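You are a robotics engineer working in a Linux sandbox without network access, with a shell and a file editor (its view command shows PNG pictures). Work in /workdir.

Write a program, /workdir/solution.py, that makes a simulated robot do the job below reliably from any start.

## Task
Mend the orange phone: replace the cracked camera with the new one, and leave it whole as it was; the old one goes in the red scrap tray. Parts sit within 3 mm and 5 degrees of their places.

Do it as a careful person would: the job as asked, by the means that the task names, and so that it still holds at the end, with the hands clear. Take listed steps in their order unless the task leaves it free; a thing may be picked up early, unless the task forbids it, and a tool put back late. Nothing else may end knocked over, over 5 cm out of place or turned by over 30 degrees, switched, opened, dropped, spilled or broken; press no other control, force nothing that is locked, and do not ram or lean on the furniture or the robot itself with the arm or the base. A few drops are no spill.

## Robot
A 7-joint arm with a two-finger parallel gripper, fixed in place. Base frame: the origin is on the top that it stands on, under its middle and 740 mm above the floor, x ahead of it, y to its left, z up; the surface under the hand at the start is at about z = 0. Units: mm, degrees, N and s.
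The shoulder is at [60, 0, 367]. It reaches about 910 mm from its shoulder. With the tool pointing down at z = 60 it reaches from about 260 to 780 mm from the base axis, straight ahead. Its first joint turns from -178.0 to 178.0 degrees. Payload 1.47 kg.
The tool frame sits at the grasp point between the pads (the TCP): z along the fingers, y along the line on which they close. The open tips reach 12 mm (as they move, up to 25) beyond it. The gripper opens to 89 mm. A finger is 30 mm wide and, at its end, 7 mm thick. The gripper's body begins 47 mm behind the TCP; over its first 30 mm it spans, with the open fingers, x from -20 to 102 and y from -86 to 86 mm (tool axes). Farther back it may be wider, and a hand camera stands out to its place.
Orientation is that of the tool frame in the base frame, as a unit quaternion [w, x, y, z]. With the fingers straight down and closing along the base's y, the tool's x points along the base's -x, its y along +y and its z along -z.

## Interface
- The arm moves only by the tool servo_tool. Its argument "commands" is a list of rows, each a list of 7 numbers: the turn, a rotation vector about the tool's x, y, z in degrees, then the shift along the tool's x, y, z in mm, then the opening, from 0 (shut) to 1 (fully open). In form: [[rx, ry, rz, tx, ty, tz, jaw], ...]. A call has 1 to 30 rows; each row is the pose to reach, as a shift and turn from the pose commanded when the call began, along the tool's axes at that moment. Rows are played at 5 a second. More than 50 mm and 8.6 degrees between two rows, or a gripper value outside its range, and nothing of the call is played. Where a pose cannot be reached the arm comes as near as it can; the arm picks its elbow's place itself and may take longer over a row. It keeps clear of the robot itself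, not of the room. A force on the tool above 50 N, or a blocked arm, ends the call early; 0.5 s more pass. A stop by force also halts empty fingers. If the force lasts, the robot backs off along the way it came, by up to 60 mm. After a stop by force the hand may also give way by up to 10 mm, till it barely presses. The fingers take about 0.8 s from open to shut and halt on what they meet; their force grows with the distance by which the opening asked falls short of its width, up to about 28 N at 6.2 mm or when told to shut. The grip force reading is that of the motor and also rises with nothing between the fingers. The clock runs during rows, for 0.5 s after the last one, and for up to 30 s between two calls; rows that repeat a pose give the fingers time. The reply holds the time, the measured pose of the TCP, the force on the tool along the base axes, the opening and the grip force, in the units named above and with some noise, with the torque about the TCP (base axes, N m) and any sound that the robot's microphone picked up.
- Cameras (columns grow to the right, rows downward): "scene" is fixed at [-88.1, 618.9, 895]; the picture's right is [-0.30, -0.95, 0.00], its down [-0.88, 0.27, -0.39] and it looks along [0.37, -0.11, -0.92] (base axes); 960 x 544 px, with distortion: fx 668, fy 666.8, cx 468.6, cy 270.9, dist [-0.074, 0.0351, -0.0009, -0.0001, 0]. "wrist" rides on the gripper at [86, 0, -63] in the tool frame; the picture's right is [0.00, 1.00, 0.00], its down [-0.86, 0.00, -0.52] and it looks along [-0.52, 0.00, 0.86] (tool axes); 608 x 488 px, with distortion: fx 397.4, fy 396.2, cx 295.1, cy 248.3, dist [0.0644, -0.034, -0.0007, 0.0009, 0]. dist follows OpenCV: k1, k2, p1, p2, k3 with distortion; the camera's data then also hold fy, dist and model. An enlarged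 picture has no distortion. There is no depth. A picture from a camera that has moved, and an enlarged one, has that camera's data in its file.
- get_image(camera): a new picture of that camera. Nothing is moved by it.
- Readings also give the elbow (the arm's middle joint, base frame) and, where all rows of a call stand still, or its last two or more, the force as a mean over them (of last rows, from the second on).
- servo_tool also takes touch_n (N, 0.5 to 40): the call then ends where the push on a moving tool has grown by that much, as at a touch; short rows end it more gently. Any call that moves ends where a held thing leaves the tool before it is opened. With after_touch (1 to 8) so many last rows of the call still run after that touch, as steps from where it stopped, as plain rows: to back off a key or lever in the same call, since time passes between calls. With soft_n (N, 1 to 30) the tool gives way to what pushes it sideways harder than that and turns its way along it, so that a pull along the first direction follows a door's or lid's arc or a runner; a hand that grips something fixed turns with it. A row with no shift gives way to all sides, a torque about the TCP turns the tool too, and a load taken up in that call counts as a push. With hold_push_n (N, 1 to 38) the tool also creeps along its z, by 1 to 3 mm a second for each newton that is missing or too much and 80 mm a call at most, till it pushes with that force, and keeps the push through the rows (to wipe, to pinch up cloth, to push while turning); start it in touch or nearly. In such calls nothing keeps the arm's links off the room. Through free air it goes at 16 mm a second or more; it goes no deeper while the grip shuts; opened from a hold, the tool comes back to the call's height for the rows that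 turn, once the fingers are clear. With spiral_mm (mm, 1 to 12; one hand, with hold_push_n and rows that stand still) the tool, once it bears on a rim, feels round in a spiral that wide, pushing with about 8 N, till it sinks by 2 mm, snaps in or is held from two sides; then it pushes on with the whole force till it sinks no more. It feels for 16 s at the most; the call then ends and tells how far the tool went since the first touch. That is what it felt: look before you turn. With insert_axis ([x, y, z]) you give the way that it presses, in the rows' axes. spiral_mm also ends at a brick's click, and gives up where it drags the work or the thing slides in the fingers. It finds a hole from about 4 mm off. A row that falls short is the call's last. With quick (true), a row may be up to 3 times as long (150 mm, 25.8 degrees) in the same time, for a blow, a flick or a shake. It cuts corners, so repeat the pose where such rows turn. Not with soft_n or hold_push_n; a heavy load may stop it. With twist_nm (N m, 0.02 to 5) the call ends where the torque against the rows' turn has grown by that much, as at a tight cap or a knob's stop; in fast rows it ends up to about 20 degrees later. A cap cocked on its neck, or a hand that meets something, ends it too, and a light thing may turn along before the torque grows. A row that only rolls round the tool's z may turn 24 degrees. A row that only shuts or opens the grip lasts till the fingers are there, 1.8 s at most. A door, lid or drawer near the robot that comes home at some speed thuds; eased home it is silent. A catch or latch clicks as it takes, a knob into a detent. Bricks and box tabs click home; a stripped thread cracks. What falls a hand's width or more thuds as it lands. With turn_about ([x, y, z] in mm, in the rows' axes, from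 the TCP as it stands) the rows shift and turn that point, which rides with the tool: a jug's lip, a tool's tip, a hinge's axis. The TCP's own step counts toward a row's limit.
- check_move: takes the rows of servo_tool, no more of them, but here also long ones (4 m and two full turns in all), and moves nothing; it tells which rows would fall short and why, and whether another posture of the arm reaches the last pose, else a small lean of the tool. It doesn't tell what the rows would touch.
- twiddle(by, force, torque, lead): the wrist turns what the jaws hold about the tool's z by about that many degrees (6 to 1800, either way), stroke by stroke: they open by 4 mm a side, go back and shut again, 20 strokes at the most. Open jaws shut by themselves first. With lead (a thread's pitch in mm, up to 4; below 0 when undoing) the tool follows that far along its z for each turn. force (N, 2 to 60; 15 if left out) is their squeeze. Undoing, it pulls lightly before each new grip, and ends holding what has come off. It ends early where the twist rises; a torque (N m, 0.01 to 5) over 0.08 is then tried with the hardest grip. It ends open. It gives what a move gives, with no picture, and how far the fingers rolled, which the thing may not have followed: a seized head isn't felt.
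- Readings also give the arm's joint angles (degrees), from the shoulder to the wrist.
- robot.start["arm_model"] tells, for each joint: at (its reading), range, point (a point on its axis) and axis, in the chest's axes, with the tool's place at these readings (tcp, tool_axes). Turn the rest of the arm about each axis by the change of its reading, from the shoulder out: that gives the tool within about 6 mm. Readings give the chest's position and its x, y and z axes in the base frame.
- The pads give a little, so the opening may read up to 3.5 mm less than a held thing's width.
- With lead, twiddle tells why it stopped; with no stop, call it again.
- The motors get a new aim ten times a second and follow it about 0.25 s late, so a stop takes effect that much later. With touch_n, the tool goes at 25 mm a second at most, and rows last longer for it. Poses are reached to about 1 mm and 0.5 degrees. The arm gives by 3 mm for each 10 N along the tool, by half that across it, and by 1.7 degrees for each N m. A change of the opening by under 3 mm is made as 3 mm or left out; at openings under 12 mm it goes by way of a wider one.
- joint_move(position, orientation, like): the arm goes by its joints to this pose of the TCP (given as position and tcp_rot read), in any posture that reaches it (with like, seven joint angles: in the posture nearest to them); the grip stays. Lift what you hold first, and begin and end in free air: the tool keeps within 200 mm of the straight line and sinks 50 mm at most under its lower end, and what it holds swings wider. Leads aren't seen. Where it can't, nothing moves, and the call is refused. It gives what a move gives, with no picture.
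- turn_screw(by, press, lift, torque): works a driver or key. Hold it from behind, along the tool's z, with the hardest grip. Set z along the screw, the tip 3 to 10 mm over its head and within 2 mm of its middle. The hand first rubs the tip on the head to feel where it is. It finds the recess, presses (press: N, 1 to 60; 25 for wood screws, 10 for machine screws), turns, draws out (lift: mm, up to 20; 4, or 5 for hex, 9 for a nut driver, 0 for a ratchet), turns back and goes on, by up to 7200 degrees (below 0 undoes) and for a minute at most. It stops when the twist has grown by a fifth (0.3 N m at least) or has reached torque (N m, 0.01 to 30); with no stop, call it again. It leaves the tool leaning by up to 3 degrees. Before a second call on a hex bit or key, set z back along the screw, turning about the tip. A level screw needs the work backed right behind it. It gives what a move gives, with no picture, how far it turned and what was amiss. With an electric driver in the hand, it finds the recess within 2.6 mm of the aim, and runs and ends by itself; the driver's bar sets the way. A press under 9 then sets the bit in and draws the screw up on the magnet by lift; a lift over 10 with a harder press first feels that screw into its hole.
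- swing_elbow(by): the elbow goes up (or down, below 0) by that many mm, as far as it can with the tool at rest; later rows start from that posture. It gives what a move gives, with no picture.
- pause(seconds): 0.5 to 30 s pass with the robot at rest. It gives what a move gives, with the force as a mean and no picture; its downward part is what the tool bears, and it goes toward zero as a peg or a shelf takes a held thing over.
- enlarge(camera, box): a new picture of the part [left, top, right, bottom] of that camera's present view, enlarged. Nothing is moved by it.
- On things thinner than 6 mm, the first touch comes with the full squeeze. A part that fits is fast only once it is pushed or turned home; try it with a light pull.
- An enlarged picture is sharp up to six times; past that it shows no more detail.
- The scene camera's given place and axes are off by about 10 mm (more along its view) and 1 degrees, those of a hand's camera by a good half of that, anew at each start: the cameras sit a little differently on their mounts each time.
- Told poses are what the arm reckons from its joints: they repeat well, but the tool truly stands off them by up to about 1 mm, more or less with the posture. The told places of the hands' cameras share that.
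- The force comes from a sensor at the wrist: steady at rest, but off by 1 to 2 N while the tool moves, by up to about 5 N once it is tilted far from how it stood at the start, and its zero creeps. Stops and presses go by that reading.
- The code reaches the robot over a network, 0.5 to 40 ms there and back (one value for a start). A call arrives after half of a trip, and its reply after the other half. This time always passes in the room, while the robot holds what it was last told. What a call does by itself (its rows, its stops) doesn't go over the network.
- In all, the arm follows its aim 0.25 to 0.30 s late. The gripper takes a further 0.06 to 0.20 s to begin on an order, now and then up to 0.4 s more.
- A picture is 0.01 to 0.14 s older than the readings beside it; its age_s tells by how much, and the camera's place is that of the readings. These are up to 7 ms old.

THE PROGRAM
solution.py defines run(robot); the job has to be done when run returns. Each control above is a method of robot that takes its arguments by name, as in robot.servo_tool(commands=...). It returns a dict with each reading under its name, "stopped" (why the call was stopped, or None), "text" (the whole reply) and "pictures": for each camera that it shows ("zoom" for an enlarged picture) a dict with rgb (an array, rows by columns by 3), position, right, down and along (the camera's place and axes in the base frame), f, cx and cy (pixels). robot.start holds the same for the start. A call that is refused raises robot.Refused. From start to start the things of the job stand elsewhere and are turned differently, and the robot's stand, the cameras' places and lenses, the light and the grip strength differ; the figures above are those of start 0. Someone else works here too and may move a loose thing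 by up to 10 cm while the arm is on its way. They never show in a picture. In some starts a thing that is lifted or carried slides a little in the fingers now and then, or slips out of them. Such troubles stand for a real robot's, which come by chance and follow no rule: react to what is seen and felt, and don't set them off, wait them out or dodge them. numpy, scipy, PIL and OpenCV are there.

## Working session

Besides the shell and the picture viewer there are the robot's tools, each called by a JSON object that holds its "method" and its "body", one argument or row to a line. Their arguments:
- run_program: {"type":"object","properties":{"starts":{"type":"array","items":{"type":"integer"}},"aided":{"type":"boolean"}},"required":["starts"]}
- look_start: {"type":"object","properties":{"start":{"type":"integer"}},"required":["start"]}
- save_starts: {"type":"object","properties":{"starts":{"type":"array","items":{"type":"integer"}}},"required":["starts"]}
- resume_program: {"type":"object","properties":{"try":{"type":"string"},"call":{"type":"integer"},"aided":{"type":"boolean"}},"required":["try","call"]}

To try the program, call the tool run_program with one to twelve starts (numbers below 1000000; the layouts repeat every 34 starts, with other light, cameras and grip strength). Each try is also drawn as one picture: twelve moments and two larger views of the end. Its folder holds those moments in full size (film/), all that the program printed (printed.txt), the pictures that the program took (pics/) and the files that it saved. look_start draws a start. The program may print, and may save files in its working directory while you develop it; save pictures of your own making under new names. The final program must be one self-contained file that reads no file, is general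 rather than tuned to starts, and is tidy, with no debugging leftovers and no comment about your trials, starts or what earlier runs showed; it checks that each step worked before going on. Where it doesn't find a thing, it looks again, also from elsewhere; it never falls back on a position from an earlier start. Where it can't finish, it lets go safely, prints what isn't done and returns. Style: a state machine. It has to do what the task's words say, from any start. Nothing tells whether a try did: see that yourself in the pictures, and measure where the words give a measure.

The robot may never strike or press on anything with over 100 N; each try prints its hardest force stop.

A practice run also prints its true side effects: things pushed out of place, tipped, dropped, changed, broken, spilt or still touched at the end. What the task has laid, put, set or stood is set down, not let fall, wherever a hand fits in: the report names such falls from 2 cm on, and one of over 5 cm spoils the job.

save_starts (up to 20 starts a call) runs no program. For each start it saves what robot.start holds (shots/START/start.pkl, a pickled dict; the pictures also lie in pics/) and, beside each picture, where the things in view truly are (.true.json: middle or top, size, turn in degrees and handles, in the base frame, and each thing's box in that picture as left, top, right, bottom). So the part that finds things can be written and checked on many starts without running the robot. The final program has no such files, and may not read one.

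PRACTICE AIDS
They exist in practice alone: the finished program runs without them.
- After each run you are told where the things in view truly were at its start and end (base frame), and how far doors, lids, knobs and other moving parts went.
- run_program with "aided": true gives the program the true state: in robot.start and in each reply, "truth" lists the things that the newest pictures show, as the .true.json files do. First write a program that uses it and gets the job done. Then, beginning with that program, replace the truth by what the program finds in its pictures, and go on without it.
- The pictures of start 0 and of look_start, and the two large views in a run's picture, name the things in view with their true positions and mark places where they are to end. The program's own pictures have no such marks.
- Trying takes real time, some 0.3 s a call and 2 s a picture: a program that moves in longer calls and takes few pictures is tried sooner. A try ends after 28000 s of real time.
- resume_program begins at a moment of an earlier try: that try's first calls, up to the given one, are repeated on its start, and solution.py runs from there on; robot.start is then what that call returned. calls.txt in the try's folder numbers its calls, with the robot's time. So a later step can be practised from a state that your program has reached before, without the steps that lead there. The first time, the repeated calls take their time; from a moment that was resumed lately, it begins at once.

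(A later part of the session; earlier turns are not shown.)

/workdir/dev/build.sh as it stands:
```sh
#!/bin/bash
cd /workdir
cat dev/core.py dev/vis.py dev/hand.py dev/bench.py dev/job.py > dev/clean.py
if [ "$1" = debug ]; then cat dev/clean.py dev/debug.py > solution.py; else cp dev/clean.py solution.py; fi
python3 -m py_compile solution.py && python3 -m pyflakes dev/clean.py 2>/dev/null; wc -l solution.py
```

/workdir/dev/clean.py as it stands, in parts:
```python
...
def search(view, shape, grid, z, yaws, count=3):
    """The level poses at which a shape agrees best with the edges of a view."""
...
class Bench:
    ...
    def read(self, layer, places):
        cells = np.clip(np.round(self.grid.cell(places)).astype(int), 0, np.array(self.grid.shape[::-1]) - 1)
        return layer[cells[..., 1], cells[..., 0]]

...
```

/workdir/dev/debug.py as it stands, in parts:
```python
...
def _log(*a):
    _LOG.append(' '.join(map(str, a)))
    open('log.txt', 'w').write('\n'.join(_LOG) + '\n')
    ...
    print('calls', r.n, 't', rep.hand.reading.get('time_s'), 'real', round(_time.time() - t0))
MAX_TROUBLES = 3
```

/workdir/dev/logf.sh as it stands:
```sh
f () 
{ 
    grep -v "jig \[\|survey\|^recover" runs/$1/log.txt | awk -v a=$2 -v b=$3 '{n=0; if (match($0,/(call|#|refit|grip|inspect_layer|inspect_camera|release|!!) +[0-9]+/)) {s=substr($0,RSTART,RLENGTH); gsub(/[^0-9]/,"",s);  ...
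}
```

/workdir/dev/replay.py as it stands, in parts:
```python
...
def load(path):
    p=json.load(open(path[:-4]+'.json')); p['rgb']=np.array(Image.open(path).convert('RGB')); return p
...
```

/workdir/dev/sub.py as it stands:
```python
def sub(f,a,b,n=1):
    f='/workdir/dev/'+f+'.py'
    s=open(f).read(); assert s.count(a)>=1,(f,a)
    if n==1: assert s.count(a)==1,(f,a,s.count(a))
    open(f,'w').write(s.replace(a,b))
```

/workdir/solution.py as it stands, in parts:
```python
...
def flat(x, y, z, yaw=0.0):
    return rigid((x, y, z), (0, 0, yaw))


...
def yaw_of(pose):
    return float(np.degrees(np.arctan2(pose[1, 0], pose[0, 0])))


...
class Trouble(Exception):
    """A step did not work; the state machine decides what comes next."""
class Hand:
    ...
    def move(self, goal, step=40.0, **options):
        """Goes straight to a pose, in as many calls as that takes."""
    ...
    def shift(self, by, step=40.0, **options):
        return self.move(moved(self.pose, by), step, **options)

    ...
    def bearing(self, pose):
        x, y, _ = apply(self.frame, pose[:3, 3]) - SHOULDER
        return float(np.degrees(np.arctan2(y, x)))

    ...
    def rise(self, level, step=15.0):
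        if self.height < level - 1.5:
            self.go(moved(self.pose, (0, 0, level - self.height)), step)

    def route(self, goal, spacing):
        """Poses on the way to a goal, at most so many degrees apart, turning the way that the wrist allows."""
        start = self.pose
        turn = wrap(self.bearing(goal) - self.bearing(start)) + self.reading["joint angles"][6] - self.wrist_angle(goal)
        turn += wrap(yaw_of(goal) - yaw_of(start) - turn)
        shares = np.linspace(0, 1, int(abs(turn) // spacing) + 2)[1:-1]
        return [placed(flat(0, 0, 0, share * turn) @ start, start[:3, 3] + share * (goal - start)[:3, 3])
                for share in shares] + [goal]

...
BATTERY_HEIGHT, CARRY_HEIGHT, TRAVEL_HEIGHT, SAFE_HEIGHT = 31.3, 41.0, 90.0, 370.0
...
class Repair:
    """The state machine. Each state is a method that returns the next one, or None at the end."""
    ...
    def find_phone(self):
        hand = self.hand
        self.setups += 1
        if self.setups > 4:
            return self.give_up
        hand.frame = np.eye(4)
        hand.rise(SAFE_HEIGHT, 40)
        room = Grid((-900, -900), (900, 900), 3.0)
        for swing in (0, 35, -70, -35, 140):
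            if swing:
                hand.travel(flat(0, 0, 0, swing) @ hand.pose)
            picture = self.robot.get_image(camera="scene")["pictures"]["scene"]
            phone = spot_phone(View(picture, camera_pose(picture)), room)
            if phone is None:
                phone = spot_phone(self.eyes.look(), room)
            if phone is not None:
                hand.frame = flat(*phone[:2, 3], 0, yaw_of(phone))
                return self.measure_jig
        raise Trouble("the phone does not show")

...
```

```bash
cd /workdir; cat solution.py | tail -40; python3 - <<'E'
import pickle,glob,numpy as np
for f in sorted(glob.glob('shots/*/start.pkl'), key=lambda s:int(s.split('/')[1])):
    s=pickle.load(open(f,'rb'))
    p=s['position']
    print(f.split('/')[1], np.round(p), np.round(np.degrees(np.arctan2(p[1],p[0]-60))), np.round(s['joint angles']))
E
```

```text
            pose = self.fit_flat_camera(views, middle)
            if pose is not None:
                cracked = all(shows_crack(view, pose) for view in views)
                return pose if part.attitude == "down" or cracked == (part is self.old) else None
        if min(misses) > 5 or min(sight[2] for sight in sights) < 9:
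            return None
        propped = any(block.beside(middle) < 10 for block in self.bench.blocks(self.others()))
        part.attitude = "leaning" if propped else "standing"
        along = np.degrees(np.angle(sum(np.exp(2j * np.radians(sight[1])) for sight in sights))) / 2
        return flat(*middle[:2], self.support(middle - (0, 0, 2)) + part.thickness, along)

    def fit_flat_camera(self, views, middle):
        part = self.part
        top = self.support(middle) + part.thickness
        rim = [(a, b, 0) for a in (-5.4, 5.4) for b in (-5.4, 5.4)]
        for level in (top, middle[2]):
            pose = search(views[0], part.face, Grid.around(middle, 15, 0.25), level, range(0, 90, 5), 1)[0]
            pose, share = fit(views, part.face, pose, (3, 3, 3, 1.5, 1.5, 9), 2)
            blank = np.mean([share_of(is_gold, view, pose, patch(6, 6)) for view in views])
            framed = np.mean([share_of(is_gold, view, pose, rim) for view in views])
            faced = blank > 0.8 if part.attitude == "down" else blank < 0.3
            if share > 0.7 and framed > 0.7 and tilt_of(pose) < 4 and faced:
                known = abs(top - pose[2, 3]) < 1.5 and PHONE.beside(middle) > 0
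                return flat(*pose[:2, 3], top if known else pose[2, 3], yaw_of(pose))
        return None


def run(robot):
    Repair(robot).run()

def run(robot):
    h=Hand(robot)
    def chk(by):
        o=h.offset_to(moved(h.pose,by)); r=robot.check_move(commands=[[*map(float,o*k/3),1.0] for k in (1,2,3)])
        print(by,r['text'][:170].replace('\n',' '))
    print(robot.start['pictures']['scene']['position'])
    for by in ((0,0,45),(60,0,0),(60,0,45),(120,0,45),(0,-60,45),(0,60,45),(-60,0,45)): chk(by)
    print(h.shift((0,0,43)),h.pose[:3,3],h.reading['joint angles'])
    print(h.shift((60,0,0)),h.pose[:3,3],h.reading['joint angles'])
    print(h.shift((0,0,370-h.height)),h.pose[:3,3],h.reading['joint angles'])
0 [  9. 394. 276.] 97.0 [ 91. -10.   6. 137.   1.  54. -84.]
1 [454.  90. 340.] 13.0 [  93.  -40.  -65.  126.  -37.   76. -136.]
2 [ 432. -165.  305.] -24.0 [-45. -11.  20. 132.   4.  59. 152.]
3 [457. -78. 338.] -11.0 [-100.  -53.   67.  125.   48.   86.  129.]
4 [ 224. -420.  258.] -69.0 [-68.   1.  -1. 127.   0.  51. 111.]
5 [263. 328. 318.] 58.0 [  50.  -15.    8.  134.    2.   61. -124.]
6 [ 188. -361.  250.] -71.0 [-76. -10.   5. 142.   1.  49. 108.]
7 [ 182. -380.  316.] -72.0 [-78. -13.   5. 132.   1.  60. 107.]
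8 [259. 287. 256.] 55.0 [  48.  -18.    7.  148.    3.   50. -127.]
9 [457. -75. 285.] -11.0 [-100.  -54.   73.  130.   52.   79.  128.]
10 [457.  74. 296.] 11.0 [  88.  -34.  -69.  131.  -35.   67. -141.]
11 [458.  70. 294.] 10.0 [  88.  -34.  -69.  132.  -35.   66. -142.]
12 [ 495. -107.  258.] -14.0 [ -5.   1.  -9. 128.   0.  51. 166.]
13 [ 317. -381.  324.] -56.0 [-57.  -2.   1. 120.   0.  62. 124.]
14 [438. 270. 336.] 36.0 [  30.   -1.    6.  117.    0.   64. -144.]
15 [485. 222. 278.] 28.0 [   8.    5.   21.  119.   -2.   56. -151.]
16 [451. 108. 274.] 15.0 [  91.  -28.  -71.  134.  -30.   60. -141.]
17 [454. -88. 271.] -13.0 [-102.  -55.   74.  132.   54.   78.  126.]
18 [-22. 525. 250.] 99.0 [ 94.  16.   6. 110.  -2.  54. -80.]
19 [462.  14. 280.] 2.0 [  79.  -32.  -70.  133.  -34.   63. -151.]
86 [-170.  461.  327.] 116.0 [104.   9.  13. 106.  -2.  65. -62.]
106 [ 210. -393.  310.] -69.0 [-73.  -8.   4. 129.   1.  59. 110.]
108 [460.  56. 299.] 8.0 [  87.  -36.  -69.  131.  -37.   68. -142.]
109 [ 400. -326.  337.] -44.0 [-43.   0.  -0. 115.   0.  65. 136.]
115 [-100. -432.  250.] -110.0 [-107.    4.   -3.  126.    0.   50.   69.]
120 [133. 505. 332.] 82.0 [ 76.   8.   6. 107.  -1.  66. -98.]
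136 [ 15. 466. 283.] 96.0 [ 89.   2.   6. 122.  -0.  56. -84.]
140 [455. -85. 293.] -12.0 [-101.  -54.   72.  129.   52.   80.  127.]
142 [ 190. -321.  350.] -68.0 [-73. -25.   4. 137.   2.  68. 110.]
143 [ 439. -200.  321.] -28.0 [-41.  -7.  13. 126.   2.  62. 150.]
149 [ 325. -166.  314.] -32.0 [-54. -33.  20. 147.  12.  64. 137.]
154 [460. 227. 283.] 30.0 [  22.    1.    8.  123.   -0.   56. -150.]
170 [-40. 452. 330.] 102.0 [ 96.  -1.   6. 118.   0.  63. -78.]
177 [ 140. -456.  274.] -80.0 [-78.   2.  -2. 123.   0.  54. 100.]
183 [ -75. -511.  348.] -105.0 [-102.   10.   -4.  101.    1.   69.   75.]
188 [293. 314. 304.] 53.0 [  47.  -14.    6.  135.    2.   58. -128.]
204 [ 90. 406. 314.] 86.0 [ 79. -11.   6. 131.   1.  60. -95.]
222 [416. 201. 349.] 29.0 [  60.  -14.  -28.  126.   -7.   66. -145.]
238 [441. 250. 286.] 33.0 [  27.    0.    6.  124.    0.   56. -147.]
256 [283. 372. 253.] 59.0 [  52.   -1.    6.  132.    0.   50. -121.]
272 [256. 339. 252.] 60.0 [  54.   -9.    6.  140.    1.   49. -121.]
```

View /workdir/runs/064_start86/film.png

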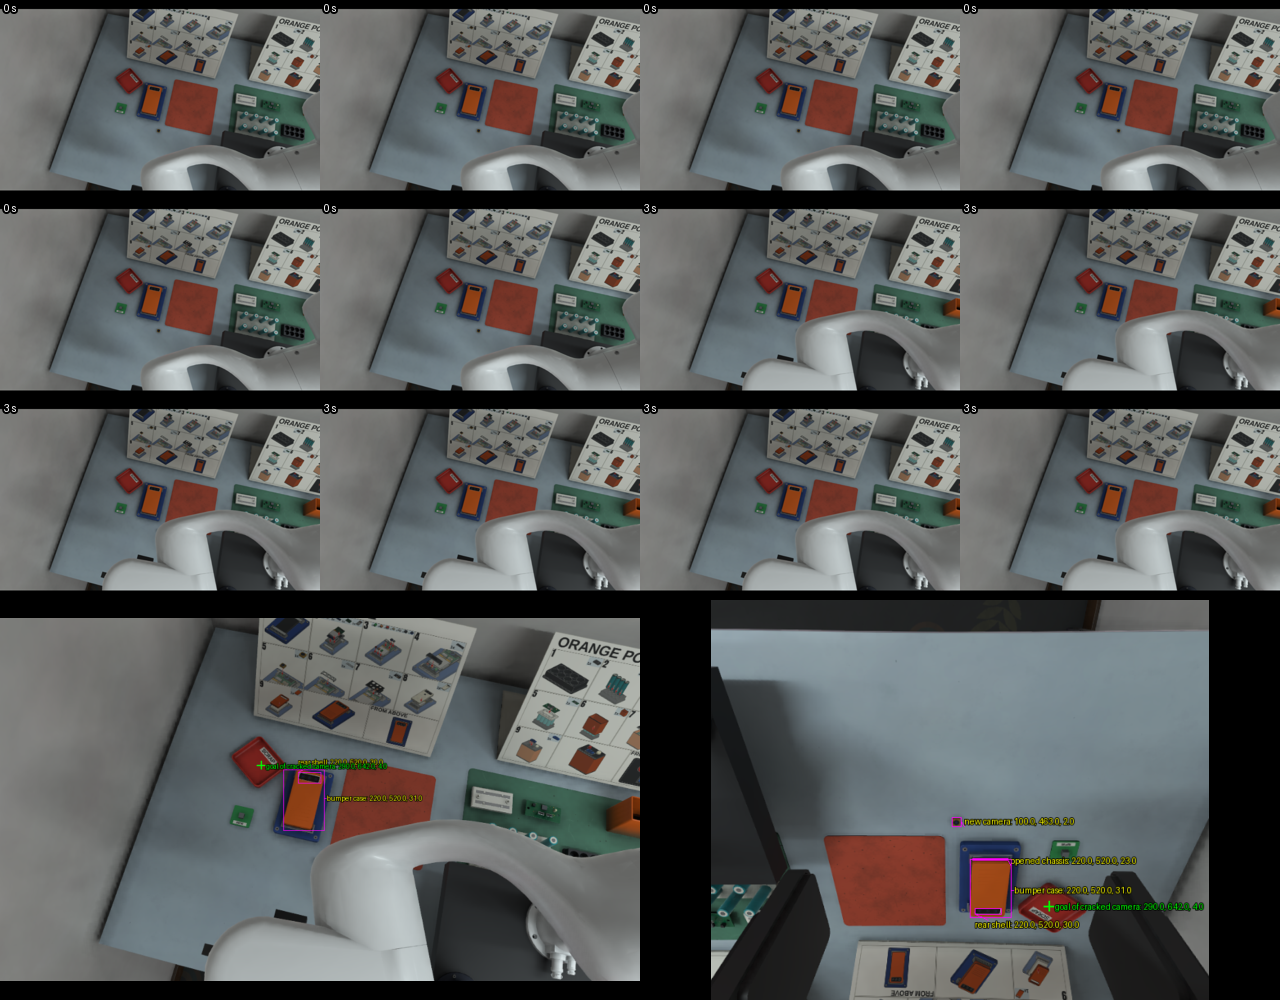

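```bash
cd /workdir; python3 - <<'E'
import pickle,glob,numpy as np,json
for f in sorted(glob.glob('shots/*/start.pkl'), key=lambda s:int(s.split('/')[1])):
    s=pickle.load(open(f,'rb'))
    p=s['position']
    d=f.rsplit('/',1)[0]
    t=[json.load(open(g)) for g in glob.glob(d+'/**/*scene*.true.json',recursive=True)]
    th=t[0] if isinstance(t[0],list) else t[0].get('things',t[0])
    c=[x for x in th if x['name']=='bumper case']
    print(f.split('/')[1], np.round(p), np.round(s['pictures']['scene']['position']), np.round(c[0]['centre']) if c else None, c[0]['yaw'] if c else None)
E
```

```text
0 [  9. 394. 276.] [-88. 619. 895.] [220. 520.  31.] -90.0
1 [454.  90. 340.] [738. -20. 910.] [ 520. -220.   31.] -180.0
2 [ 432. -165.  305.] [237. 220. 937.] [488. 106.  31.] -135.0
3 [457. -78. 338.] [253. 314. 892.] [488. 106.  31.] -135.0
4 [ 224. -420.  258.] [606.  80. 979.] [ 520. -220.   31.] -180.0
5 [263. 328. 318.] [ 202.  336. 1314.] [559. 177.  31.] -135.0
6 [ 188. -361.  250.] [440. 128. 908.] [ 520. -220.   31.] -180.0
7 [ 182. -380.  316.] [ 581. -362.  931.] [ 283. -594.   31.] 135.0
8 [259. 287. 256.] [250. 202. 891.] [559. 177.  31.] -135.0
9 [457. -75. 285.] [410. 394. 926.] [594. 212.  31.] -135.0
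10 [457.  74. 296.] [566. 469. 912.] [559. 177.  31.] -135.0
11 [458.  70. 294.] [346. 365. 920.] [417. 106.  31.] -135.0
12 [ 495. -107.  258.] [254. 382. 916.] [594. 212.  31.] -135.0
13 [ 317. -381.  324.] [ 568. -360.  927.] [ 354. -594.   31.] 135.0
14 [438. 270. 336.] [ -36. -151.  775.] [453.  71.  31.] -135.0
15 [485. 222. 278.] [ -39. -143.  571.] [594. 212.  31.] -135.0
16 [451. 108. 274.] [510. 436. 936.] [523. 141.  31.] -135.0
17 [454. -88. 271.] [273. 394. 875.] [523. 141.  31.] -135.0
18 [-22. 525. 250.] [ 28. 656. 920.] [220. 520.  31.] -90.0
19 [462.  14. 280.] [428. 377. 946.] [594. 212.  31.] -135.0
86 [-170.  461.  327.] [-101.  428.  944.] [220. 520.  31.] -90.0
106 [ 210. -393.  310.] [694.  34. 979.] [ 520. -220.   31.] -180.0
108 [460.  56. 299.] [630. -17. 923.] [ 520. -220.   31.] -180.0
109 [ 400. -326.  337.] [ 359. -406.  962.] [ 283. -594.   31.] 135.0
115 [-100. -432.  250.] [ 432. -126.  957.] [ 354. -594.   31.] 135.0
120 [133. 505. 332.] [-378.   16.  388.] [220. 520.  31.] -90.0
136 [ 15. 466. 283.] [-59. 625. 915.] [220. 520.  31.] -90.0
140 [455. -85. 293.] [558. 207. 900.] [ 520. -220.   31.] -180.0
142 [ 190. -321.  350.] [510. 116. 923.] [ 520. -220.   31.] -180.0
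143 [ 439. -200.  321.] [ 549. -529.  946.] [ 283. -594.   31.] 135.0
149 [ 325. -166.  314.] [ 391. -277.  944.] [ 354. -594.   31.] 135.0
154 [460. 227. 283.] [-49. 578. 945.] [220. 520.  31.] -90.0
170 [-40. 452. 330.] [-48. 508. 925.] [220. 520.  31.] -90.0
177 [ 140. -456.  274.] [ 550. -566.  943.] [ 283. -594.   31.] 135.0
183 [ -75. -511.  348.] [ 411. -132.  970.] [ 354. -594.   31.] 135.0
188 [293. 314. 304.] [ -2. 619. 915.] [220. 520.  31.] -90.0
204 [ 90. 406. 314.] [ 15. 422. 934.] [220. 520.  31.] -90.0
222 [416. 201. 349.] [-51. 358. 971.] [220. 520.  31.] -90.0
238 [441. 250. 286.] [-33. 372. 940.] [220. 520.  31.] -90.0
256 [283. 372. 253.] [ 32. 707. 910.] [220. 520.  31.] -90.0
272 [256. 339. 252.] [-72. 536. 918.] [220. 520.  31.] -90.0
```

```bash
cd /workdir/dev; python3 - <<'EOF'
from sub import sub
sub('core', '''    def route(self, goal, spacing):''', '''    def climb(self, level):
        """Rises in the base frame; where the arm is blocked, it swings a little toward the robot's front first."""
        for _ in range(5):
            if self.height > level - 1.5 or not self.shift((0, 0, level - self.height)):
                return
            self.move(flat(0, 0, 0, -8 * np.sign(self.bearing(self.pose))) @ self.pose)
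        raise Trouble("the arm cannot rise")

    def route(self, goal, spacing):''')
sub('job', '''        hand.rise(SAFE_HEIGHT, 40)
        room''', '''        hand.climb(SAFE_HEIGHT)
        room''')
EOF
sed -i 's/^MAX_TROUBLES = 3/MAX_TROUBLES = 5/' debug.py
cd /workdir; dev/build.sh debug
cat > dev/firststeps.py <<'EOF'

def _stop(self):
    _log('frame', self.hand.frame[:3, 3], yaw_of(self.hand.frame)); print('frame', self.hand.frame[:3, 3], round(yaw_of(self.hand.frame), 1), 'setups', self.setups)
    return None
_stop.__name__ = 'choose_step'
Repair.choose_step = _stop
EOF
cat dev/firststeps.py >> solution.py
```

```text
1815 solution.pyTraceback (most recent call last):
  File "<stdin>", line 2, in <module>
  File "/workdir/dev/sub.py", line 3, in sub
    s=open(f).read(); assert s.count(a)>=1,(f,a)
                             ^^^^^^^^^^^^^
AssertionError: ('/workdir/dev/core.py', '    def route(self, goal, spacing):')
```

{"method": "run_program", "body": {
  "starts": [86,115,183,120,170,142,149,154,222,306,324,340],
  "aided": true
}}

```text
start 86: the program ran to its end; ended at 12 s after 13 calls; force stops 0; side effects: none; picture: runs/066_start86/film.png
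truly, at the start (base frame, mm): opened chassis middle [220.0, 520.0, 23.0], turned -90.0 degrees; rear shell middle [220.0, 520.0, 30.0], turned -90.0 degrees; new camera middle [100.0, 463.0, 2.0], turned 91.0 degrees; bumper case middle [220.0, 520.0, 31.0], turned -90.0 degrees; red scrap tray top [290.0, 642.0, 4.0], turned -127.0 degrees
truly, at the end (base frame, mm): opened chassis middle [220.0, 520.0, 23.0], turned -90.0 degrees; rear shell middle [220.0, 520.0, 30.0], turned -90.0 degrees; new camera middle [100.0, 463.0, 2.0], turned 91.0 degrees; bumper case middle [220.0, 520.0, 31.0], turned -90.0 degrees; red scrap tray top [290.0, 642.0, 4.0], turned -127.0 degrees
1 find_phone a move was cut short (stopped in row 3: the arm was blocked (arm near the robot's body); the commanded pose is now the measured on
4 find_phone a move was cut short (stopped in row 1: the arm was blocked (arm near the robot's body); the commanded pose is now the measured on
7 find_phone a move was cut short (stopped in row 1: the arm was blocked (arm near the robot's body); the commanded pose is now the measured on
10 find_phone a move was cut short (stopped in row 1: the arm was blocked (arm near the robot's body); the commanded pose is now the measured on
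Not done: the cracked camera is not in the scrap tray; the new camera is not fitted. The last trouble: a move was cut short (stopped in row 1: the arm was blocked (arm near the robot's body); the commanded pose is now the measured one).
calls 13 t 11.9 real 6

start 115: the program ran to its end; ended at 33 s after 28 calls; force stops 0; side effects: mend case is still touched; picture: runs/066_start115/film.png
truly, at the start (base frame, mm): opened chassis middle [354.0, -594.0, 23.0], turned 135.0 degrees; rear shell middle [354.0, -594.0, 30.0], turned 135.0 degrees; new camera middle [283.0, -583.0, 7.0], turned 157.0 degrees; bumper case middle [354.0, -594.0, 31.0], turned 135.0 degrees; red scrap tray top [450.0, -500.0, 4.0], turned 123.0 degrees; contact plate middle [2.0, -380.0, 19.0], turned 137.0 degrees; power bank leaflet middle [-292.0, -370.0, 133.0], turned 135.0 degrees; charger board middle [-79.0, -298.0, 19.0], turned 133.0 degrees; round cell middle [36.0, -301.0, 35.0], turned -75.0 degrees; round cell middle [6.0, -271.0, 35.0], turned 25.0 degrees; round cell middle [66.0, -330.0, 35.0], turned -175.0 degrees; round cell middle [-23.0, -241.0, 35.0], turned 125.0 degrees; round cell middle [73.0, -264.0, 35.0], turned -125.0 degrees; round cell middle [43.0, -234.0, 35.0], turned -25.0 degrees; round cell middle [103.0, -293.0, 35.0], turned 135.0 degrees; round cell middle [14.0, -204.0, 35.0], turned 75.0 degrees
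truly, at the end (base frame, mm): rear shell middle [354.0, -594.0, 30.0], turned 135.0 degrees; new camera middle [283.0, -583.0, 7.0], turned 157.0 degrees; bumper case middle [354.0, -594.0, 31.0], turned 135.0 degrees; red scrap tray top [450.0, -500.0, 4.0], turned 123.0 degrees; scrap tray middle [450.0, -500.0, 8.0], turned 123.0 degrees; repair leaflet middle [159.0, -733.0, 133.0], turned 142.0 degrees; round cell middle [66.0, -330.0, 35.0], turned -175.0 degrees; round cell middle [103.0, -293.0, 35.0], turned 135.0 degrees; contact plate middle [2.0, -380.0, 19.0], turned 137.0 degrees; round cell middle [36.0, -301.0, 35.0], turned -75.0 degrees; round cell middle [73.0, -264.0, 35.0], turned -125.0 degrees
frame [ 355.3 -593.8    0.2] -134.9 setups 1
calls 28 t 32.7 real 25

start 183: the program ran to its end; ended at 34 s after 28 calls; force stops 0; side effects: mend case is still touched; picture: runs/066_start183/film.png
truly, at the start (base frame, mm): opened chassis middle [354.0, -594.0, 23.0], turned 135.0 degrees; rear shell middle [354.0, -594.0, 30.0], turned 135.0 degrees; new camera middle [283.0, -583.0, 7.0], turned 157.0 degrees; bumper case middle [354.0, -594.0, 31.0], turned 135.0 degrees; red scrap tray top [450.0, -500.0, 4.0], turned 123.0 degrees; contact plate middle [2.0, -380.0, 19.0], turned 137.0 degrees; power bank leaflet middle [-292.0, -370.0, 133.0], turned 135.0 degrees; round cell middle [66.0, -330.0, 35.0], turned -175.0 degrees; round cell middle [36.0, -301.0, 35.0], turned -75.0 degrees; charger board middle [-79.0, -298.0, 19.0], turned 133.0 degrees; round cell middle [6.0, -271.0, 35.0], turned 25.0 degrees; round cell middle [-23.0, -241.0, 35.0], turned 125.0 degrees; repair leaflet middle [159.0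, -733.0, 133.0], turned 142.0 degrees; round cell middle [103.0, -293.0, 35.0], turned 135.0 degrees; round cell middle [73.0, -264.0, 35.0], turned -125.0 degrees; round cell middle [43.0, -234.0, 35.0], turned -25.0 degrees
truly, at the end (base frame, mm): rear shell middle [354.0, -594.0, 30.0], turned 135.0 degrees; new camera middle [283.0, -583.0, 7.0], turned 157.0 degrees; bumper case middle [354.0, -594.0, 31.0], turned 135.0 degrees; red scrap tray top [450.0, -500.0, 4.0], turned 123.0 degrees; scrap tray middle [450.0, -500.0, 8.0], turned 123.0 degrees; repair leaflet middle [159.0, -733.0, 133.0], turned 142.0 degrees; contact plate middle [2.0, -380.0, 19.0], turned 137.0 degrees
frame [ 353.2 -593.7    0.3] -134.9 setups 1
calls 28 t 34.4 real 27

start 120: the program ran to its end; ended at 30 s after 28 calls; force stops 0; side effects: mend case is still touched; picture: runs/066_start120/film.png
truly, at the start (base frame, mm): opened chassis middle [220.0, 520.0, 23.0], turned -90.0 degrees; rear shell middle [220.0, 520.0, 30.0], turned -90.0 degrees; new camera middle [100.0, 463.0, 2.0], turned 91.0 degrees; bumper case middle [220.0, 520.0, 31.0], turned -90.0 degrees; red scrap tray top [290.0, 642.0, 4.0], turned -127.0 degrees; scrap tray middle [290.0, 642.0, 8.0], turned -127.0 degrees; repair leaflet middle [495.0, 474.0, 133.0], turned -92.0 degrees
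truly, at the end (base frame, mm): opened chassis middle [220.0, 520.0, 23.0], turned -90.0 degrees; rear shell middle [220.0, 520.0, 30.0], turned -90.0 degrees; new camera middle [100.0, 463.0, 2.0], turned 91.0 degrees; bumper case middle [220.0, 520.0, 31.0], turned -90.0 degrees; red scrap tray top [290.0, 642.0, 4.0], turned -127.0 degrees; scrap tray middle [290.0, 642.0, 8.0], turned -127.0 degrees; repair leaflet middle [495.0, 474.0, 133.0], turned -92.0 degrees; round cell middle [237.0, 130.0, 35.0], turned -40.0 degrees; contact plate middle [317.0, 120.0, 19.0], turned -88.0 degrees; round cell middle [237.0, 88.0, 35.0], turned 60.0 degrees
frame [220.  518.8  -0.6] 0.0 setups 1
calls 28 t 29.7 real 24

start 170: the program ran to its end; ended at 32 s after 28 calls; force stops 0; side effects: mend case is still touched; picture: runs/066_start170/film.png
truly, at the start (base frame, mm): opened chassis middle [220.0, 520.0, 23.0], turned -90.0 degrees; rear shell middle [220.0, 520.0, 30.0], turned -90.0 degrees; new camera middle [312.0, 568.0, 2.0], turned 46.0 degrees; bumper case middle [220.0, 520.0, 31.0], turned -90.0 degrees; red scrap tray top [275.0, 665.0, 4.0], turned -90.0 degrees
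truly, at the end (base frame, mm): rear shell middle [220.0, 520.0, 30.0], turned -90.0 degrees; bumper case middle [220.0, 520.0, 31.0], turned -90.0 degrees; red scrap tray top [275.0, 665.0, 4.0], turned -90.0 degrees; scrap tray middle [275.0, 665.0, 8.0], turned -90.0 degrees; repair leaflet middle [481.0, 493.0, 133.0], turned -79.0 degrees; round cell middle [237.0, 130.0, 35.0], turned -40.0 degrees; round cell middle [185.0, 130.0, 35.0], turned -90.0 degrees; contact plate middle [317.0, 120.0, 19.0], turned -88.0 degrees; round cell middle [237.0, 88.0, 35.0], turned 60.0 degrees; round cell middle [185.0, 88.0, 35.0], turned 10.0 degrees
frame [219.5 520.2   0.1] -0.1 setups 1
calls 28 t 32.0 real 23

start 142: the program ran to its end; ended at 33 s after 28 calls; force stops 0; side effects: mend case is still touched; picture: runs/066_start142/film.png
truly, at the start (base frame, mm): opened chassis middle [520.0, -220.0, 23.0], turned -180.0 degrees; rear shell middle [520.0, -220.0, 30.0], turned -180.0 degrees; new camera middle [631.0, -77.0, 2.0], turned -33.0 degrees; bumper case middle [520.0, -220.0, 31.0], turned -180.0 degrees; red scrap tray top [666.0, -249.0, 4.0], turned 163.0 degrees; round cell middle [130.0, -237.0, 35.0], turned -130.0 degrees; contact plate middle [120.0, -317.0, 19.0], turned -178.0 degrees; round cell middle [88.0, -237.0, 35.0], turned -30.0 degrees; round cell middle [130.0, -185.0, 35.0], turned 180.0 degrees; round cell middle [46.0, -237.0, 35.0], turned 70.0 degrees; round cell middle [88.0, -185.0, 35.0], turned -80.0 degrees; round cell middle [46.0, -185.0, 35.0], turned 20.0 degrees; round cell middle [4.0, -237.0, 35.0], turned 170.0 degrees; charger board middle [5.0, -317.0, 19.0], turned 178.0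 degrees; round cell middle [4.0, -185.0, 35.0], turned 120.0 degrees; power bank leaflet middle [-95.0, -519.0, 133.0], turned 180.0 degrees
truly, at the end (base frame, mm): rear shell middle [520.0, -220.0, 30.0], turned 180.0 degrees; new camera middle [631.0, -77.0, 2.0], turned -33.0 degrees; bumper case middle [520.0, -220.0, 31.0], turned 180.0 degrees; red scrap tray top [666.0, -249.0, 4.0], turned 163.0 degrees; scrap tray middle [666.0, -249.0, 8.0], turned 163.0 degrees; repair leaflet middle [522.0, -484.0, 133.0], turned -179.0 degrees; round cell middle [130.0, -237.0, 35.0], turned -130.0 degrees; round cell middle [130.0, -185.0, 35.0], turned 180.0 degrees; contact plate middle [120.0, -317.0, 19.0], turned -178.0 degrees; round cell middle [88.0, -237.0, 35.0], turned -30.0 degrees; round cell middle [88.0, -185.0, 35.0], turned -80.0 degrees
frame [ 520.3 -218.5    0.1] -90.0 setups 1
calls 28 t 33.1 real 25

start 149: the program ran to its end; ended at 34 s after 28 calls; force stops 0; side effects: mend case is still touched; picture: runs/066_start149/film.png
truly, at the start (base frame, mm): rear shell middle [354.0, -594.0, 30.0], turned 135.0 degrees; new camera middle [283.0, -583.0, 7.0], turned 157.0 degrees; bumper case middle [354.0, -594.0, 31.0], turned 135.0 degrees; red scrap tray top [450.0, -500.0, 4.0], turned 123.0 degrees; round cell middle [103.0, -293.0, 35.0], turned 135.0 degrees; round cell middle [73.0, -264.0, 35.0], turned -125.0 degrees; round cell middle [43.0, -234.0, 35.0], turned -25.0 degrees; round cell middle [66.0, -330.0, 35.0], turned -175.0 degrees; round cell middle [14.0, -204.0, 35.0], turned 75.0 degrees; round cell middle [36.0, -301.0, 35.0], turned -75.0 degrees; round cell middle [6.0, -271.0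, 35.0], turned 25.0 degrees
truly, at the end (base frame, mm): rear shell middle [354.0, -594.0, 30.0], turned 135.0 degrees; new camera middle [283.0, -583.0, 7.0], turned 157.0 degrees; bumper case middle [354.0, -594.0, 31.0], turned 135.0 degrees; red scrap tray top [450.0, -500.0, 4.0], turned 123.0 degrees; scrap tray middle [450.0, -500.0, 8.0], turned 123.0 degrees; repair leaflet middle [159.0, -733.0, 133.0], turned 142.0 degrees; round cell middle [66.0, -330.0, 35.0], turned -175.0 degrees; round cell middle [103.0, -293.0, 35.0], turned 135.0 degrees; contact plate middle [2.0, -380.0, 19.0], turned 137.0 degrees; round cell middle [36.0, -301.0, 35.0], turned -75.0 degrees; round cell middle [73.0, -264.0, 35.0], turned -125.0 degrees
frame [ 354.7 -594.2    0. ] -134.9 setups 1
calls 28 t 34.1 real 28

start 154: the program ran to its end; ended at 33 s after 28 calls; force stops 0; side effects: mend case is still touched; picture: runs/066_start154/film.png
truly, at the start (base frame, mm): rear shell middle [220.0, 520.0, 30.0], turned -90.0 degrees; new camera middle [100.0, 463.0, 2.0], turned 91.0 degrees; bumper case middle [220.0, 520.0, 31.0], turned -90.0 degrees; red scrap tray top [290.0, 642.0, 4.0], turned -127.0 degrees; repair leaflet middle [495.0, 474.0, 133.0], turned -92.0 degrees; contact plate middle [317.0, 120.0, 19.0], turned -88.0 degrees; round cell middle [237.0, 130.0, 35.0], turned -40.0 degrees; round cell middle [237.0, 88.0, 35.0], turned 60.0 degrees; charger board middle [317.0, 5.0, 19.0], turned -92.0 degrees; round cell middle [237.0, 46.0, 35.0], turned 160.0 degrees; power bank leaflet middle [519.0, -95.0, 133.0], turned -90.0 degrees; round cell middle [185.0, 130.0, 35.0], turned -90.0 degrees; round cell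 middle [185.0, 88.0, 35.0], turned 10.0 degrees; round cell middle [237.0, 4.0, 35.0], turned -100.0 degrees; round cell middle [185.0, 46.0, 35.0], turned 110.0 degrees; round cell middle [185.0, 4.0, 35.0], turned -150.0 degrees
truly, at the end (base frame, mm): rear shell middle [220.0, 520.0, 30.0], turned -90.0 degrees; new camera middle [100.0, 463.0, 2.0], turned 91.0 degrees; bumper case middle [220.0, 520.0, 31.0], turned -90.0 degrees; red scrap tray top [290.0, 642.0, 4.0], turned -127.0 degrees; scrap tray middle [290.0, 642.0, 8.0], turned -127.0 degrees; repair leaflet middle [495.0, 474.0, 133.0], turned -92.0 degrees; round cell middle [237.0, 130.0, 35.0], turned -40.0 degrees; round cell middle [185.0, 130.0, 35.0], turned -90.0 degrees; contact plate middle [317.0, 120.0, 19.0], turned -88.0 degrees; round cell middle [237.0, 88.0, 35.0], turned 60.0 degrees; round cell middle [185.0, 88.0, 35.0], turned 10.0 degrees
frame [220.1 519.5  -0. ] -0.2 setups 1
calls 28 t 33.0 real 25

start 222: the program ran to its end; ended at 32 s after 28 calls; force stops 0; side effects: mend case is still touched; picture: runs/066_start222/film.png
truly, at the start (base frame, mm): rear shell middle [220.0, 520.0, 30.0], turned -90.0 degrees; new camera middle [100.0, 463.0, 2.0], turned 91.0 degrees; bumper case middle [220.0, 520.0, 31.0], turned -90.0 degrees; red scrap tray top [290.0, 642.0, 4.0], turned -127.0 degrees; contact plate middle [317.0, 120.0, 19.0], turned -88.0 degrees; round cell middle [237.0, 130.0, 35.0], turned -40.0 degrees; round cell middle [237.0, 88.0, 35.0], turned 60.0 degrees; repair leaflet middle [495.0, 474.0, 133.0], turned -92.0 degrees; round cell middle [237.0, 46.0, 35.0], turned 160.0 degrees; round cell middle [185.0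, 130.0, 35.0], turned -90.0 degrees; charger board middle [317.0, 5.0, 19.0], turned -92.0 degrees; round cell middle [185.0, 88.0, 35.0], turned 10.0 degrees; power bank leaflet middle [519.0, -95.0, 133.0], turned -90.0 degrees; round cell middle [237.0, 4.0, 35.0], turned -100.0 degrees; round cell middle [185.0, 46.0, 35.0], turned 110.0 degrees; round cell middle [185.0, 4.0, 35.0], turned -150.0 degrees
truly, at the end (base frame, mm): rear shell middle [220.0, 520.0, 30.0], turned -90.0 degrees; new camera middle [100.0, 463.0, 2.0], turned 91.0 degrees; bumper case middle [220.0, 520.0, 31.0], turned -90.0 degrees; red scrap tray top [290.0, 642.0, 4.0], turned -127.0 degrees; scrap tray middle [290.0, 642.0, 8.0], turned -127.0 degrees; repair leaflet middle [495.0, 474.0, 133.0], turned -92.0 degrees; round cell middle [237.0, 130.0, 35.0], turned -40.0 degrees; round cell middle [185.0, 130.0, 35.0], turned -90.0 degrees; contact plate middle [317.0, 120.0, 19.0], turned -88.0 degrees; round cell middle [185.0, 88.0, 35.0], turned 10.0 degrees
frame [219.9 519.9  -0.4] 0.0 setups 1
calls 28 t 32.3 real 26

start 306: the program ran to its end; ended at 28 s after 28 calls; force stops 0; side effects: mend case is still touched; picture: runs/066_start306/film.png
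truly, at the start (base frame, mm): rear shell middle [220.0, 520.0, 30.0], turned -90.0 degrees; new camera middle [312.0, 568.0, 2.0], turned 46.0 degrees; bumper case middle [220.0, 520.0, 31.0], turned -90.0 degrees; red scrap tray top [275.0, 665.0, 4.0], turned -90.0 degrees; repair leaflet middle [481.0, 493.0, 133.0], turned -79.0 degrees; scrap tray middle [275.0, 665.0, 8.0], turned -90.0 degrees; round cell middle [237.0, 130.0, 35.0], turned -40.0 degrees; round cell middle [185.0, 130.0, 35.0], turned -90.0 degrees; contact plate middle [317.0, 120.0, 19.0], turned -88.0 degrees
truly, at the end (base frame, mm): opened chassis middle [220.0, 520.0, 23.0], turned -90.0 degrees; rear shell middle [220.0, 520.0, 30.0], turned -90.0 degrees; new camera middle [312.0, 568.0, 2.0], turned 46.0 degrees; bumper case middle [220.0, 520.0, 31.0], turned -90.0 degrees; red scrap tray top [275.0, 665.0, 4.0], turned -90.0 degrees; scrap tray middle [275.0, 665.0, 8.0], turned -90.0 degrees; repair leaflet middle [481.0, 493.0, 133.0], turned -79.0 degrees; round cell middle [237.0, 130.0, 35.0], turned -40.0 degrees; round cell middle [185.0, 130.0, 35.0], turned -90.0 degrees; contact plate middle [317.0, 120.0, 19.0], turned -88.0 degrees; round cell middle [237.0, 88.0, 35.0], turned 60.0 degrees; round cell middle [185.0, 88.0, 35.0], turned 10.0 degrees
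frame [219.7 521.3   0.5] 0.0 setups 1
calls 28 t 28.3 real 22

start 324: the program ran to its end; ended at 31 s after 28 calls; force stops 0; side effects: mend case is still touched; picture: runs/066_start324/film.png
truly, at the start (base frame, mm): rear shell middle [220.0, 520.0, 30.0], turned -90.0 degrees; new camera middle [100.0, 463.0, 2.0], turned 91.0 degrees; bumper case middle [220.0, 520.0, 31.0], turned -90.0 degrees; red scrap tray top [290.0, 642.0, 4.0], turned -127.0 degrees; round cell middle [185.0, 130.0, 35.0], turned -90.0 degrees
truly, at the end (base frame, mm): rear shell middle [220.0, 520.0, 30.0], turned -90.0 degrees; new camera middle [100.0, 463.0, 2.0], turned 91.0 degrees; bumper case middle [220.0, 520.0, 31.0], turned -90.0 degrees; red scrap tray top [290.0, 642.0, 4.0], turned -127.0 degrees; scrap tray middle [290.0, 642.0, 8.0], turned -127.0 degrees; repair leaflet middle [495.0, 474.0, 133.0], turned -92.0 degrees; round cell middle [237.0, 130.0, 35.0], turned -40.0 degrees; round cell middle [185.0, 130.0, 35.0], turned -90.0 degrees; round cell middle [237.0, 88.0, 35.0], turned 60.0 degrees; round cell middle [185.0, 88.0, 35.0], turned 10.0 degrees
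frame [220.3 519.5  -0.2] 0.1 setups 1
calls 28 t 30.9 real 22

start 340: the program ran to its end; ended at 31 s after 28 calls; force stops 0; side effects: mend case is still touched; picture: runs/066_start340/film.png
truly, at the start (base frame, mm): opened chassis middle [220.0, 520.0, 23.0], turned -90.0 degrees; rear shell middle [220.0, 520.0, 30.0], turned -90.0 degrees; new camera middle [312.0, 568.0, 2.0], turned 46.0 degrees; bumper case middle [220.0, 520.0, 31.0], turned -90.0 degrees; red scrap tray top [275.0, 665.0, 4.0], turned -90.0 degrees; round cell middle [237.0, 130.0, 35.0], turned -40.0 degrees; scrap tray middle [275.0, 665.0, 8.0], turned -90.0 degrees; repair leaflet middle [481.0, 493.0, 133.0], turned -79.0 degrees; contact plate middle [317.0, 120.0, 19.0], turned -88.0 degrees
truly, at the end (base frame, mm): rear shell middle [220.0, 520.0, 30.0], turned -90.0 degrees; new camera middle [312.0, 568.0, 2.0], turned 46.0 degrees; bumper case middle [220.0, 520.0, 31.0], turned -90.0 degrees; red scrap tray top [275.0, 665.0, 4.0], turned -90.0 degrees; scrap tray middle [275.0, 665.0, 8.0], turned -90.0 degrees; repair leaflet middle [481.0, 493.0, 133.0], turned -79.0 degrees; round cell middle [237.0, 130.0, 35.0], turned -40.0 degrees; round cell middle [185.0, 130.0, 35.0], turned -90.0 degrees; contact plate middle [317.0, 120.0, 19.0], turned -88.0 degrees; round cell middle [237.0, 88.0, 35.0], turned 60.0 degrees; round cell middle [185.0, 88.0, 35.0], turned 10.0 degrees
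frame [220.1 520.5   0.3] -0.1 setups 1
calls 28 t 30.6 real 25
```

```bash
cd /workdir/dev; python3 - <<'EOF'
from sub import sub
sub('hand', '''    def route(self, goal, spacing):''', '''    def climb(self, level):
        """Rises in the base frame; where the arm is blocked, it swings a little toward the robot's front first."""
        for _ in range(5):
            if self.height > level - 1.5 or not self.shift((0, 0, level - self.height)):
                return
            self.move(flat(0, 0, 0, -8 * np.sign(self.bearing(self.pose))) @ self.pose)
        raise Trouble("the arm cannot rise")

    def route(self, goal, spacing):''')
sub('job', '''        hand.rise(SAFE_HEIGHT, 40)
        room''', '''        hand.climb(SAFE_HEIGHT)
        room''')
EOF
cd /workdir; dev/build.sh debug; grep -n "climb" solution.py; . dev/logf.sh; f 062_start102 255 330
```

```text
1823 solution.py
613:    def climb(self, level):
997:        hand.climb(SAFE_HEIGHT)
 refit 257 [-135. -2.4 4.2 0. 0. 0.9] share 0.98 moved [ 0.3 0.2 -0.2 0. 0. -0. ] truth [-134.8 -3. 1.8] top 5.0 yaw 1.1 tilt 0
 # 262 {'touch_n': 3} [-135.1 3.8 25.4] F [-0.2 0.1 0.7] w 18.7 stopped in row 3: touch
 grip 265 tool [-135.2 3.9 26.4] head 91 w 12.7 hold [-6.3 0.1 21.9]
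seat new camera call 266 t 362.6
 refit 273 [48. 15.1 45.9 0.6 0.2 -0.2] share 0.95 moved [-0.2 0.6 -0.1 0.6 -0. -0.3] truth [48.2 14.1 43.7] top 46.0 yaw 0.0 tilt 0
 # 280 {'touch_n': 2.5} [48.8 20.7 56.2] F [-0.1 1.9 0. ] w 12.7 stopped in row 3: touch
 # 281 {'hold_push_n': 6, 'spiral_mm': 3} [47.9 18.8 54. ] F [-0.2 1. 5.8] w 13.2 
 insert 284 home [48.3 19.5 52.6] 90.1 at [47.3 18.7 54.4] 89.7 True
 # 285 {'hold_push_n': 8, 'soft_n': 2} [47.3 18.8 54. ] F [ 0.1 -1.5 7.2] w 12.7 
 # 286 {'hold_push_n': 14, 'soft_n': 2} [47.8 18.7 53.8] F [-0.6 -2.8 12.8] w 12.7 
 # 287 {'hold_push_n': 20, 'soft_n': 2} [48.1 18.9 53.3] F [-0. -3. 18.2] w 12.7 
 # 288 {'hold_push_n': 26, 'soft_n': 2} [48.1 18.9 52.8] F [-0.5 -2.5 23.8] w 12.7 
 # 289 {'hold_push_n': 32, 'soft_n': 2} [48.1 18.8 52.6] F [-0.7 -2.4 29.9] w 12.7 
 # 290 {'hold_push_n': 38, 'soft_n': 2} [48. 18.7 52.6] F [-1. -1.6 36. ] w 12.7 
 # 295 {} [47.9 18.1 52.7] F [3.6 6.4 6.9] w 12.7 pop 
 # 301 {} [47.7 17.8 53.7] F [0.6 2.1 3.4] w 18.0 snap 
 release 302 [47.6 13.6 31.1 0. 0. -0.2]
check_seat new camera call 302 t 427.4
 refit 305 [47.4 10.5 30.8 -0.1 -0. -0.4] share 1.00 moved [-0.6 -4.5 0.1 -0.1 -0. -0.4] truth [47.2 11.1 29.7] top 33.0 yaw 0.0 tilt 0
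!! 305 the new camera does not sit right
fetch new camera call 315 t 444.6
 inspect_camera 321 [47.4 10.5 30.8] -> [47.3 11.2 31.6 0. 0. -0.5] up truth [47.3 11. 29.8] top 33.0 yaw 0.1 tilt 0
pick_up new camera call 321 t 449.7
 refit 325 [47.5 11. 31.6 0. -0. 0.1] share 1.00 moved [ 0.2 -0.3 -0. 0. -0. 0.6] truth [47.3 11. 29.8] top 33.0 yaw 0.1 tilt 0
 # 329 {'touch_n': 3} [55.1 21. 55.6] F [ 0.3 -0.1 0.8] w 24.7 stopped in row 3: touch
```

```bash
cd /workdir; python3 - <<'E'
import glob,re,numpy as np
for f in sorted(glob.glob('runs/0[3-6]*/log.txt')):
    L=open(f).read().split('\n')
    part=None
    for i,l in enumerate(L):
        m=re.match(r'(\w+) (.*) call (\d+)',l)
        if m: part=m.group(2)
        if l.strip().startswith('insert') and part=='new camera':
            m=re.search(r'home \[(.*?)\] (\S+) at \[(.*?)\] (\S+) (\w+)',l)
            h=np.array(m.group(1).split(),float);a=np.array(m.group(3).split(),float)
            sp='spiral' in L[i-1] or 'spiral' in L[i-2]
            F=None
            for k in L[i+1:i+8]:
                if 'snap' in k and 'hold_push' in k: F=re.search(r"n': (\d+)",k).group(1);break
            if sp or F is None or m.group(5)!='True' or np.hypot(*(a-h)[:2])>0.9: print(f.split('/')[1],(a-h).round(1),'spiral' if sp else '',m.group(5),F)
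E
grep -l "seat new camera" runs/0[3-6]*/log.txt | wc -l
```

```text
033_start12 [0.3 0.9 2.3]  True 14
033_start13 [ 1.5 -0.3  0.5]  True 20
033_start8 [-0.1  3.2  4.3] spiral False None
033_start8 [-1.9 -0.5  4.2] spiral False None
033_start8 [0.1 3.  4.4] spiral False None
043_start0 [1.4 0.2 1.6]  True 8
043_start2 [1.2 0.7 0.2] spiral True None
043_start4 [ 1.  -0.4  2.3]  True 20
043_start6 [2.1 1.7 0.3] spiral True None
049_start0 [0.9 0.1 2. ]  True 8
049_start3 [0.  0.  0.5]  True None
050_start0 [1.2 0.6 2.2]  True 8
050_start11 [0.5 0.6 0.8]  True None
050_start3 [ 0.3 -0.1 -1.7]  True None
050_start7 [1.3 0.4 1.3] spiral True 14
050_start9 [0.9 0.9 1.7] spiral True 14
052_start13 [ 1.4 -0.4  2.7]  True 20
052_start14 [0.2 0.5 2.2]  True None
052_start17 [0.7 1.1 2.7]  True 8
052_start19 [-0.5 -0.9  2.3]  True 14
052_start3 [ 0.6 -1.4  2. ]  True 20
054_start10 [0.3 2.1 1.8] spiral True 14
054_start12 [-1.   2.2  2. ] spiral True 20
054_start2 [1.4 1.1 1.2] spiral True None
054_start4 [ 0.7 -0.6  0.9]  True 20
054_start6 [2.1 2.  1.4] spiral True 32
059_start44 [ 1.2 -1.7  1.4] spiral True 14
059_start45 [-0.3  2.1  2.7] spiral True 14
059_start48 [0.8 0.6 2.2]  True 14
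060_start35 [ 1.4 -0.4 -0.5] spiral True None
060_start39 [ 0.3 -1.7  1. ] spiral True 8
060_start45 [0.5 1.2 0.9] spiral True None
060_start51 [0.3 2.4 1.1] spiral True 20
060_start52 [ 1.4 -4.3  1.3] spiral True 20
061_start68 [-0.2 -1.3  1.7] spiral True 14
061_start71 [0.7 2.3 1.1] spiral True None
061_start72 [ 1.  -0.6  2.3]  True 14
061_start74 [1.3 1.3 0.7] spiral True None
061_start76 [-0.9 -1.6  1.1] spiral True 14
061_start85 [ 1.3 -1.4  2.1] spiral True 20
061_start87 [-0.4 -1.2  0.1]  True 32
062_start102 [-1.  -0.8  1.8] spiral True None
062_start102 [0.3 1.9 0.3] spiral True None
062_start76 [-1.  -1.   1.7]  True 14
062_start77 [0.5 0.4 1.3] spiral True 14
062_start78 [1.3 2.5 1.6] spiral True 20
062_start79 [1.4 0.9 0.2] spiral True None
062_start83 [-0.2  1.1  0.5] spiral True None
062_start87 [-1.2 -1.4  1.5] spiral True 8
74
```

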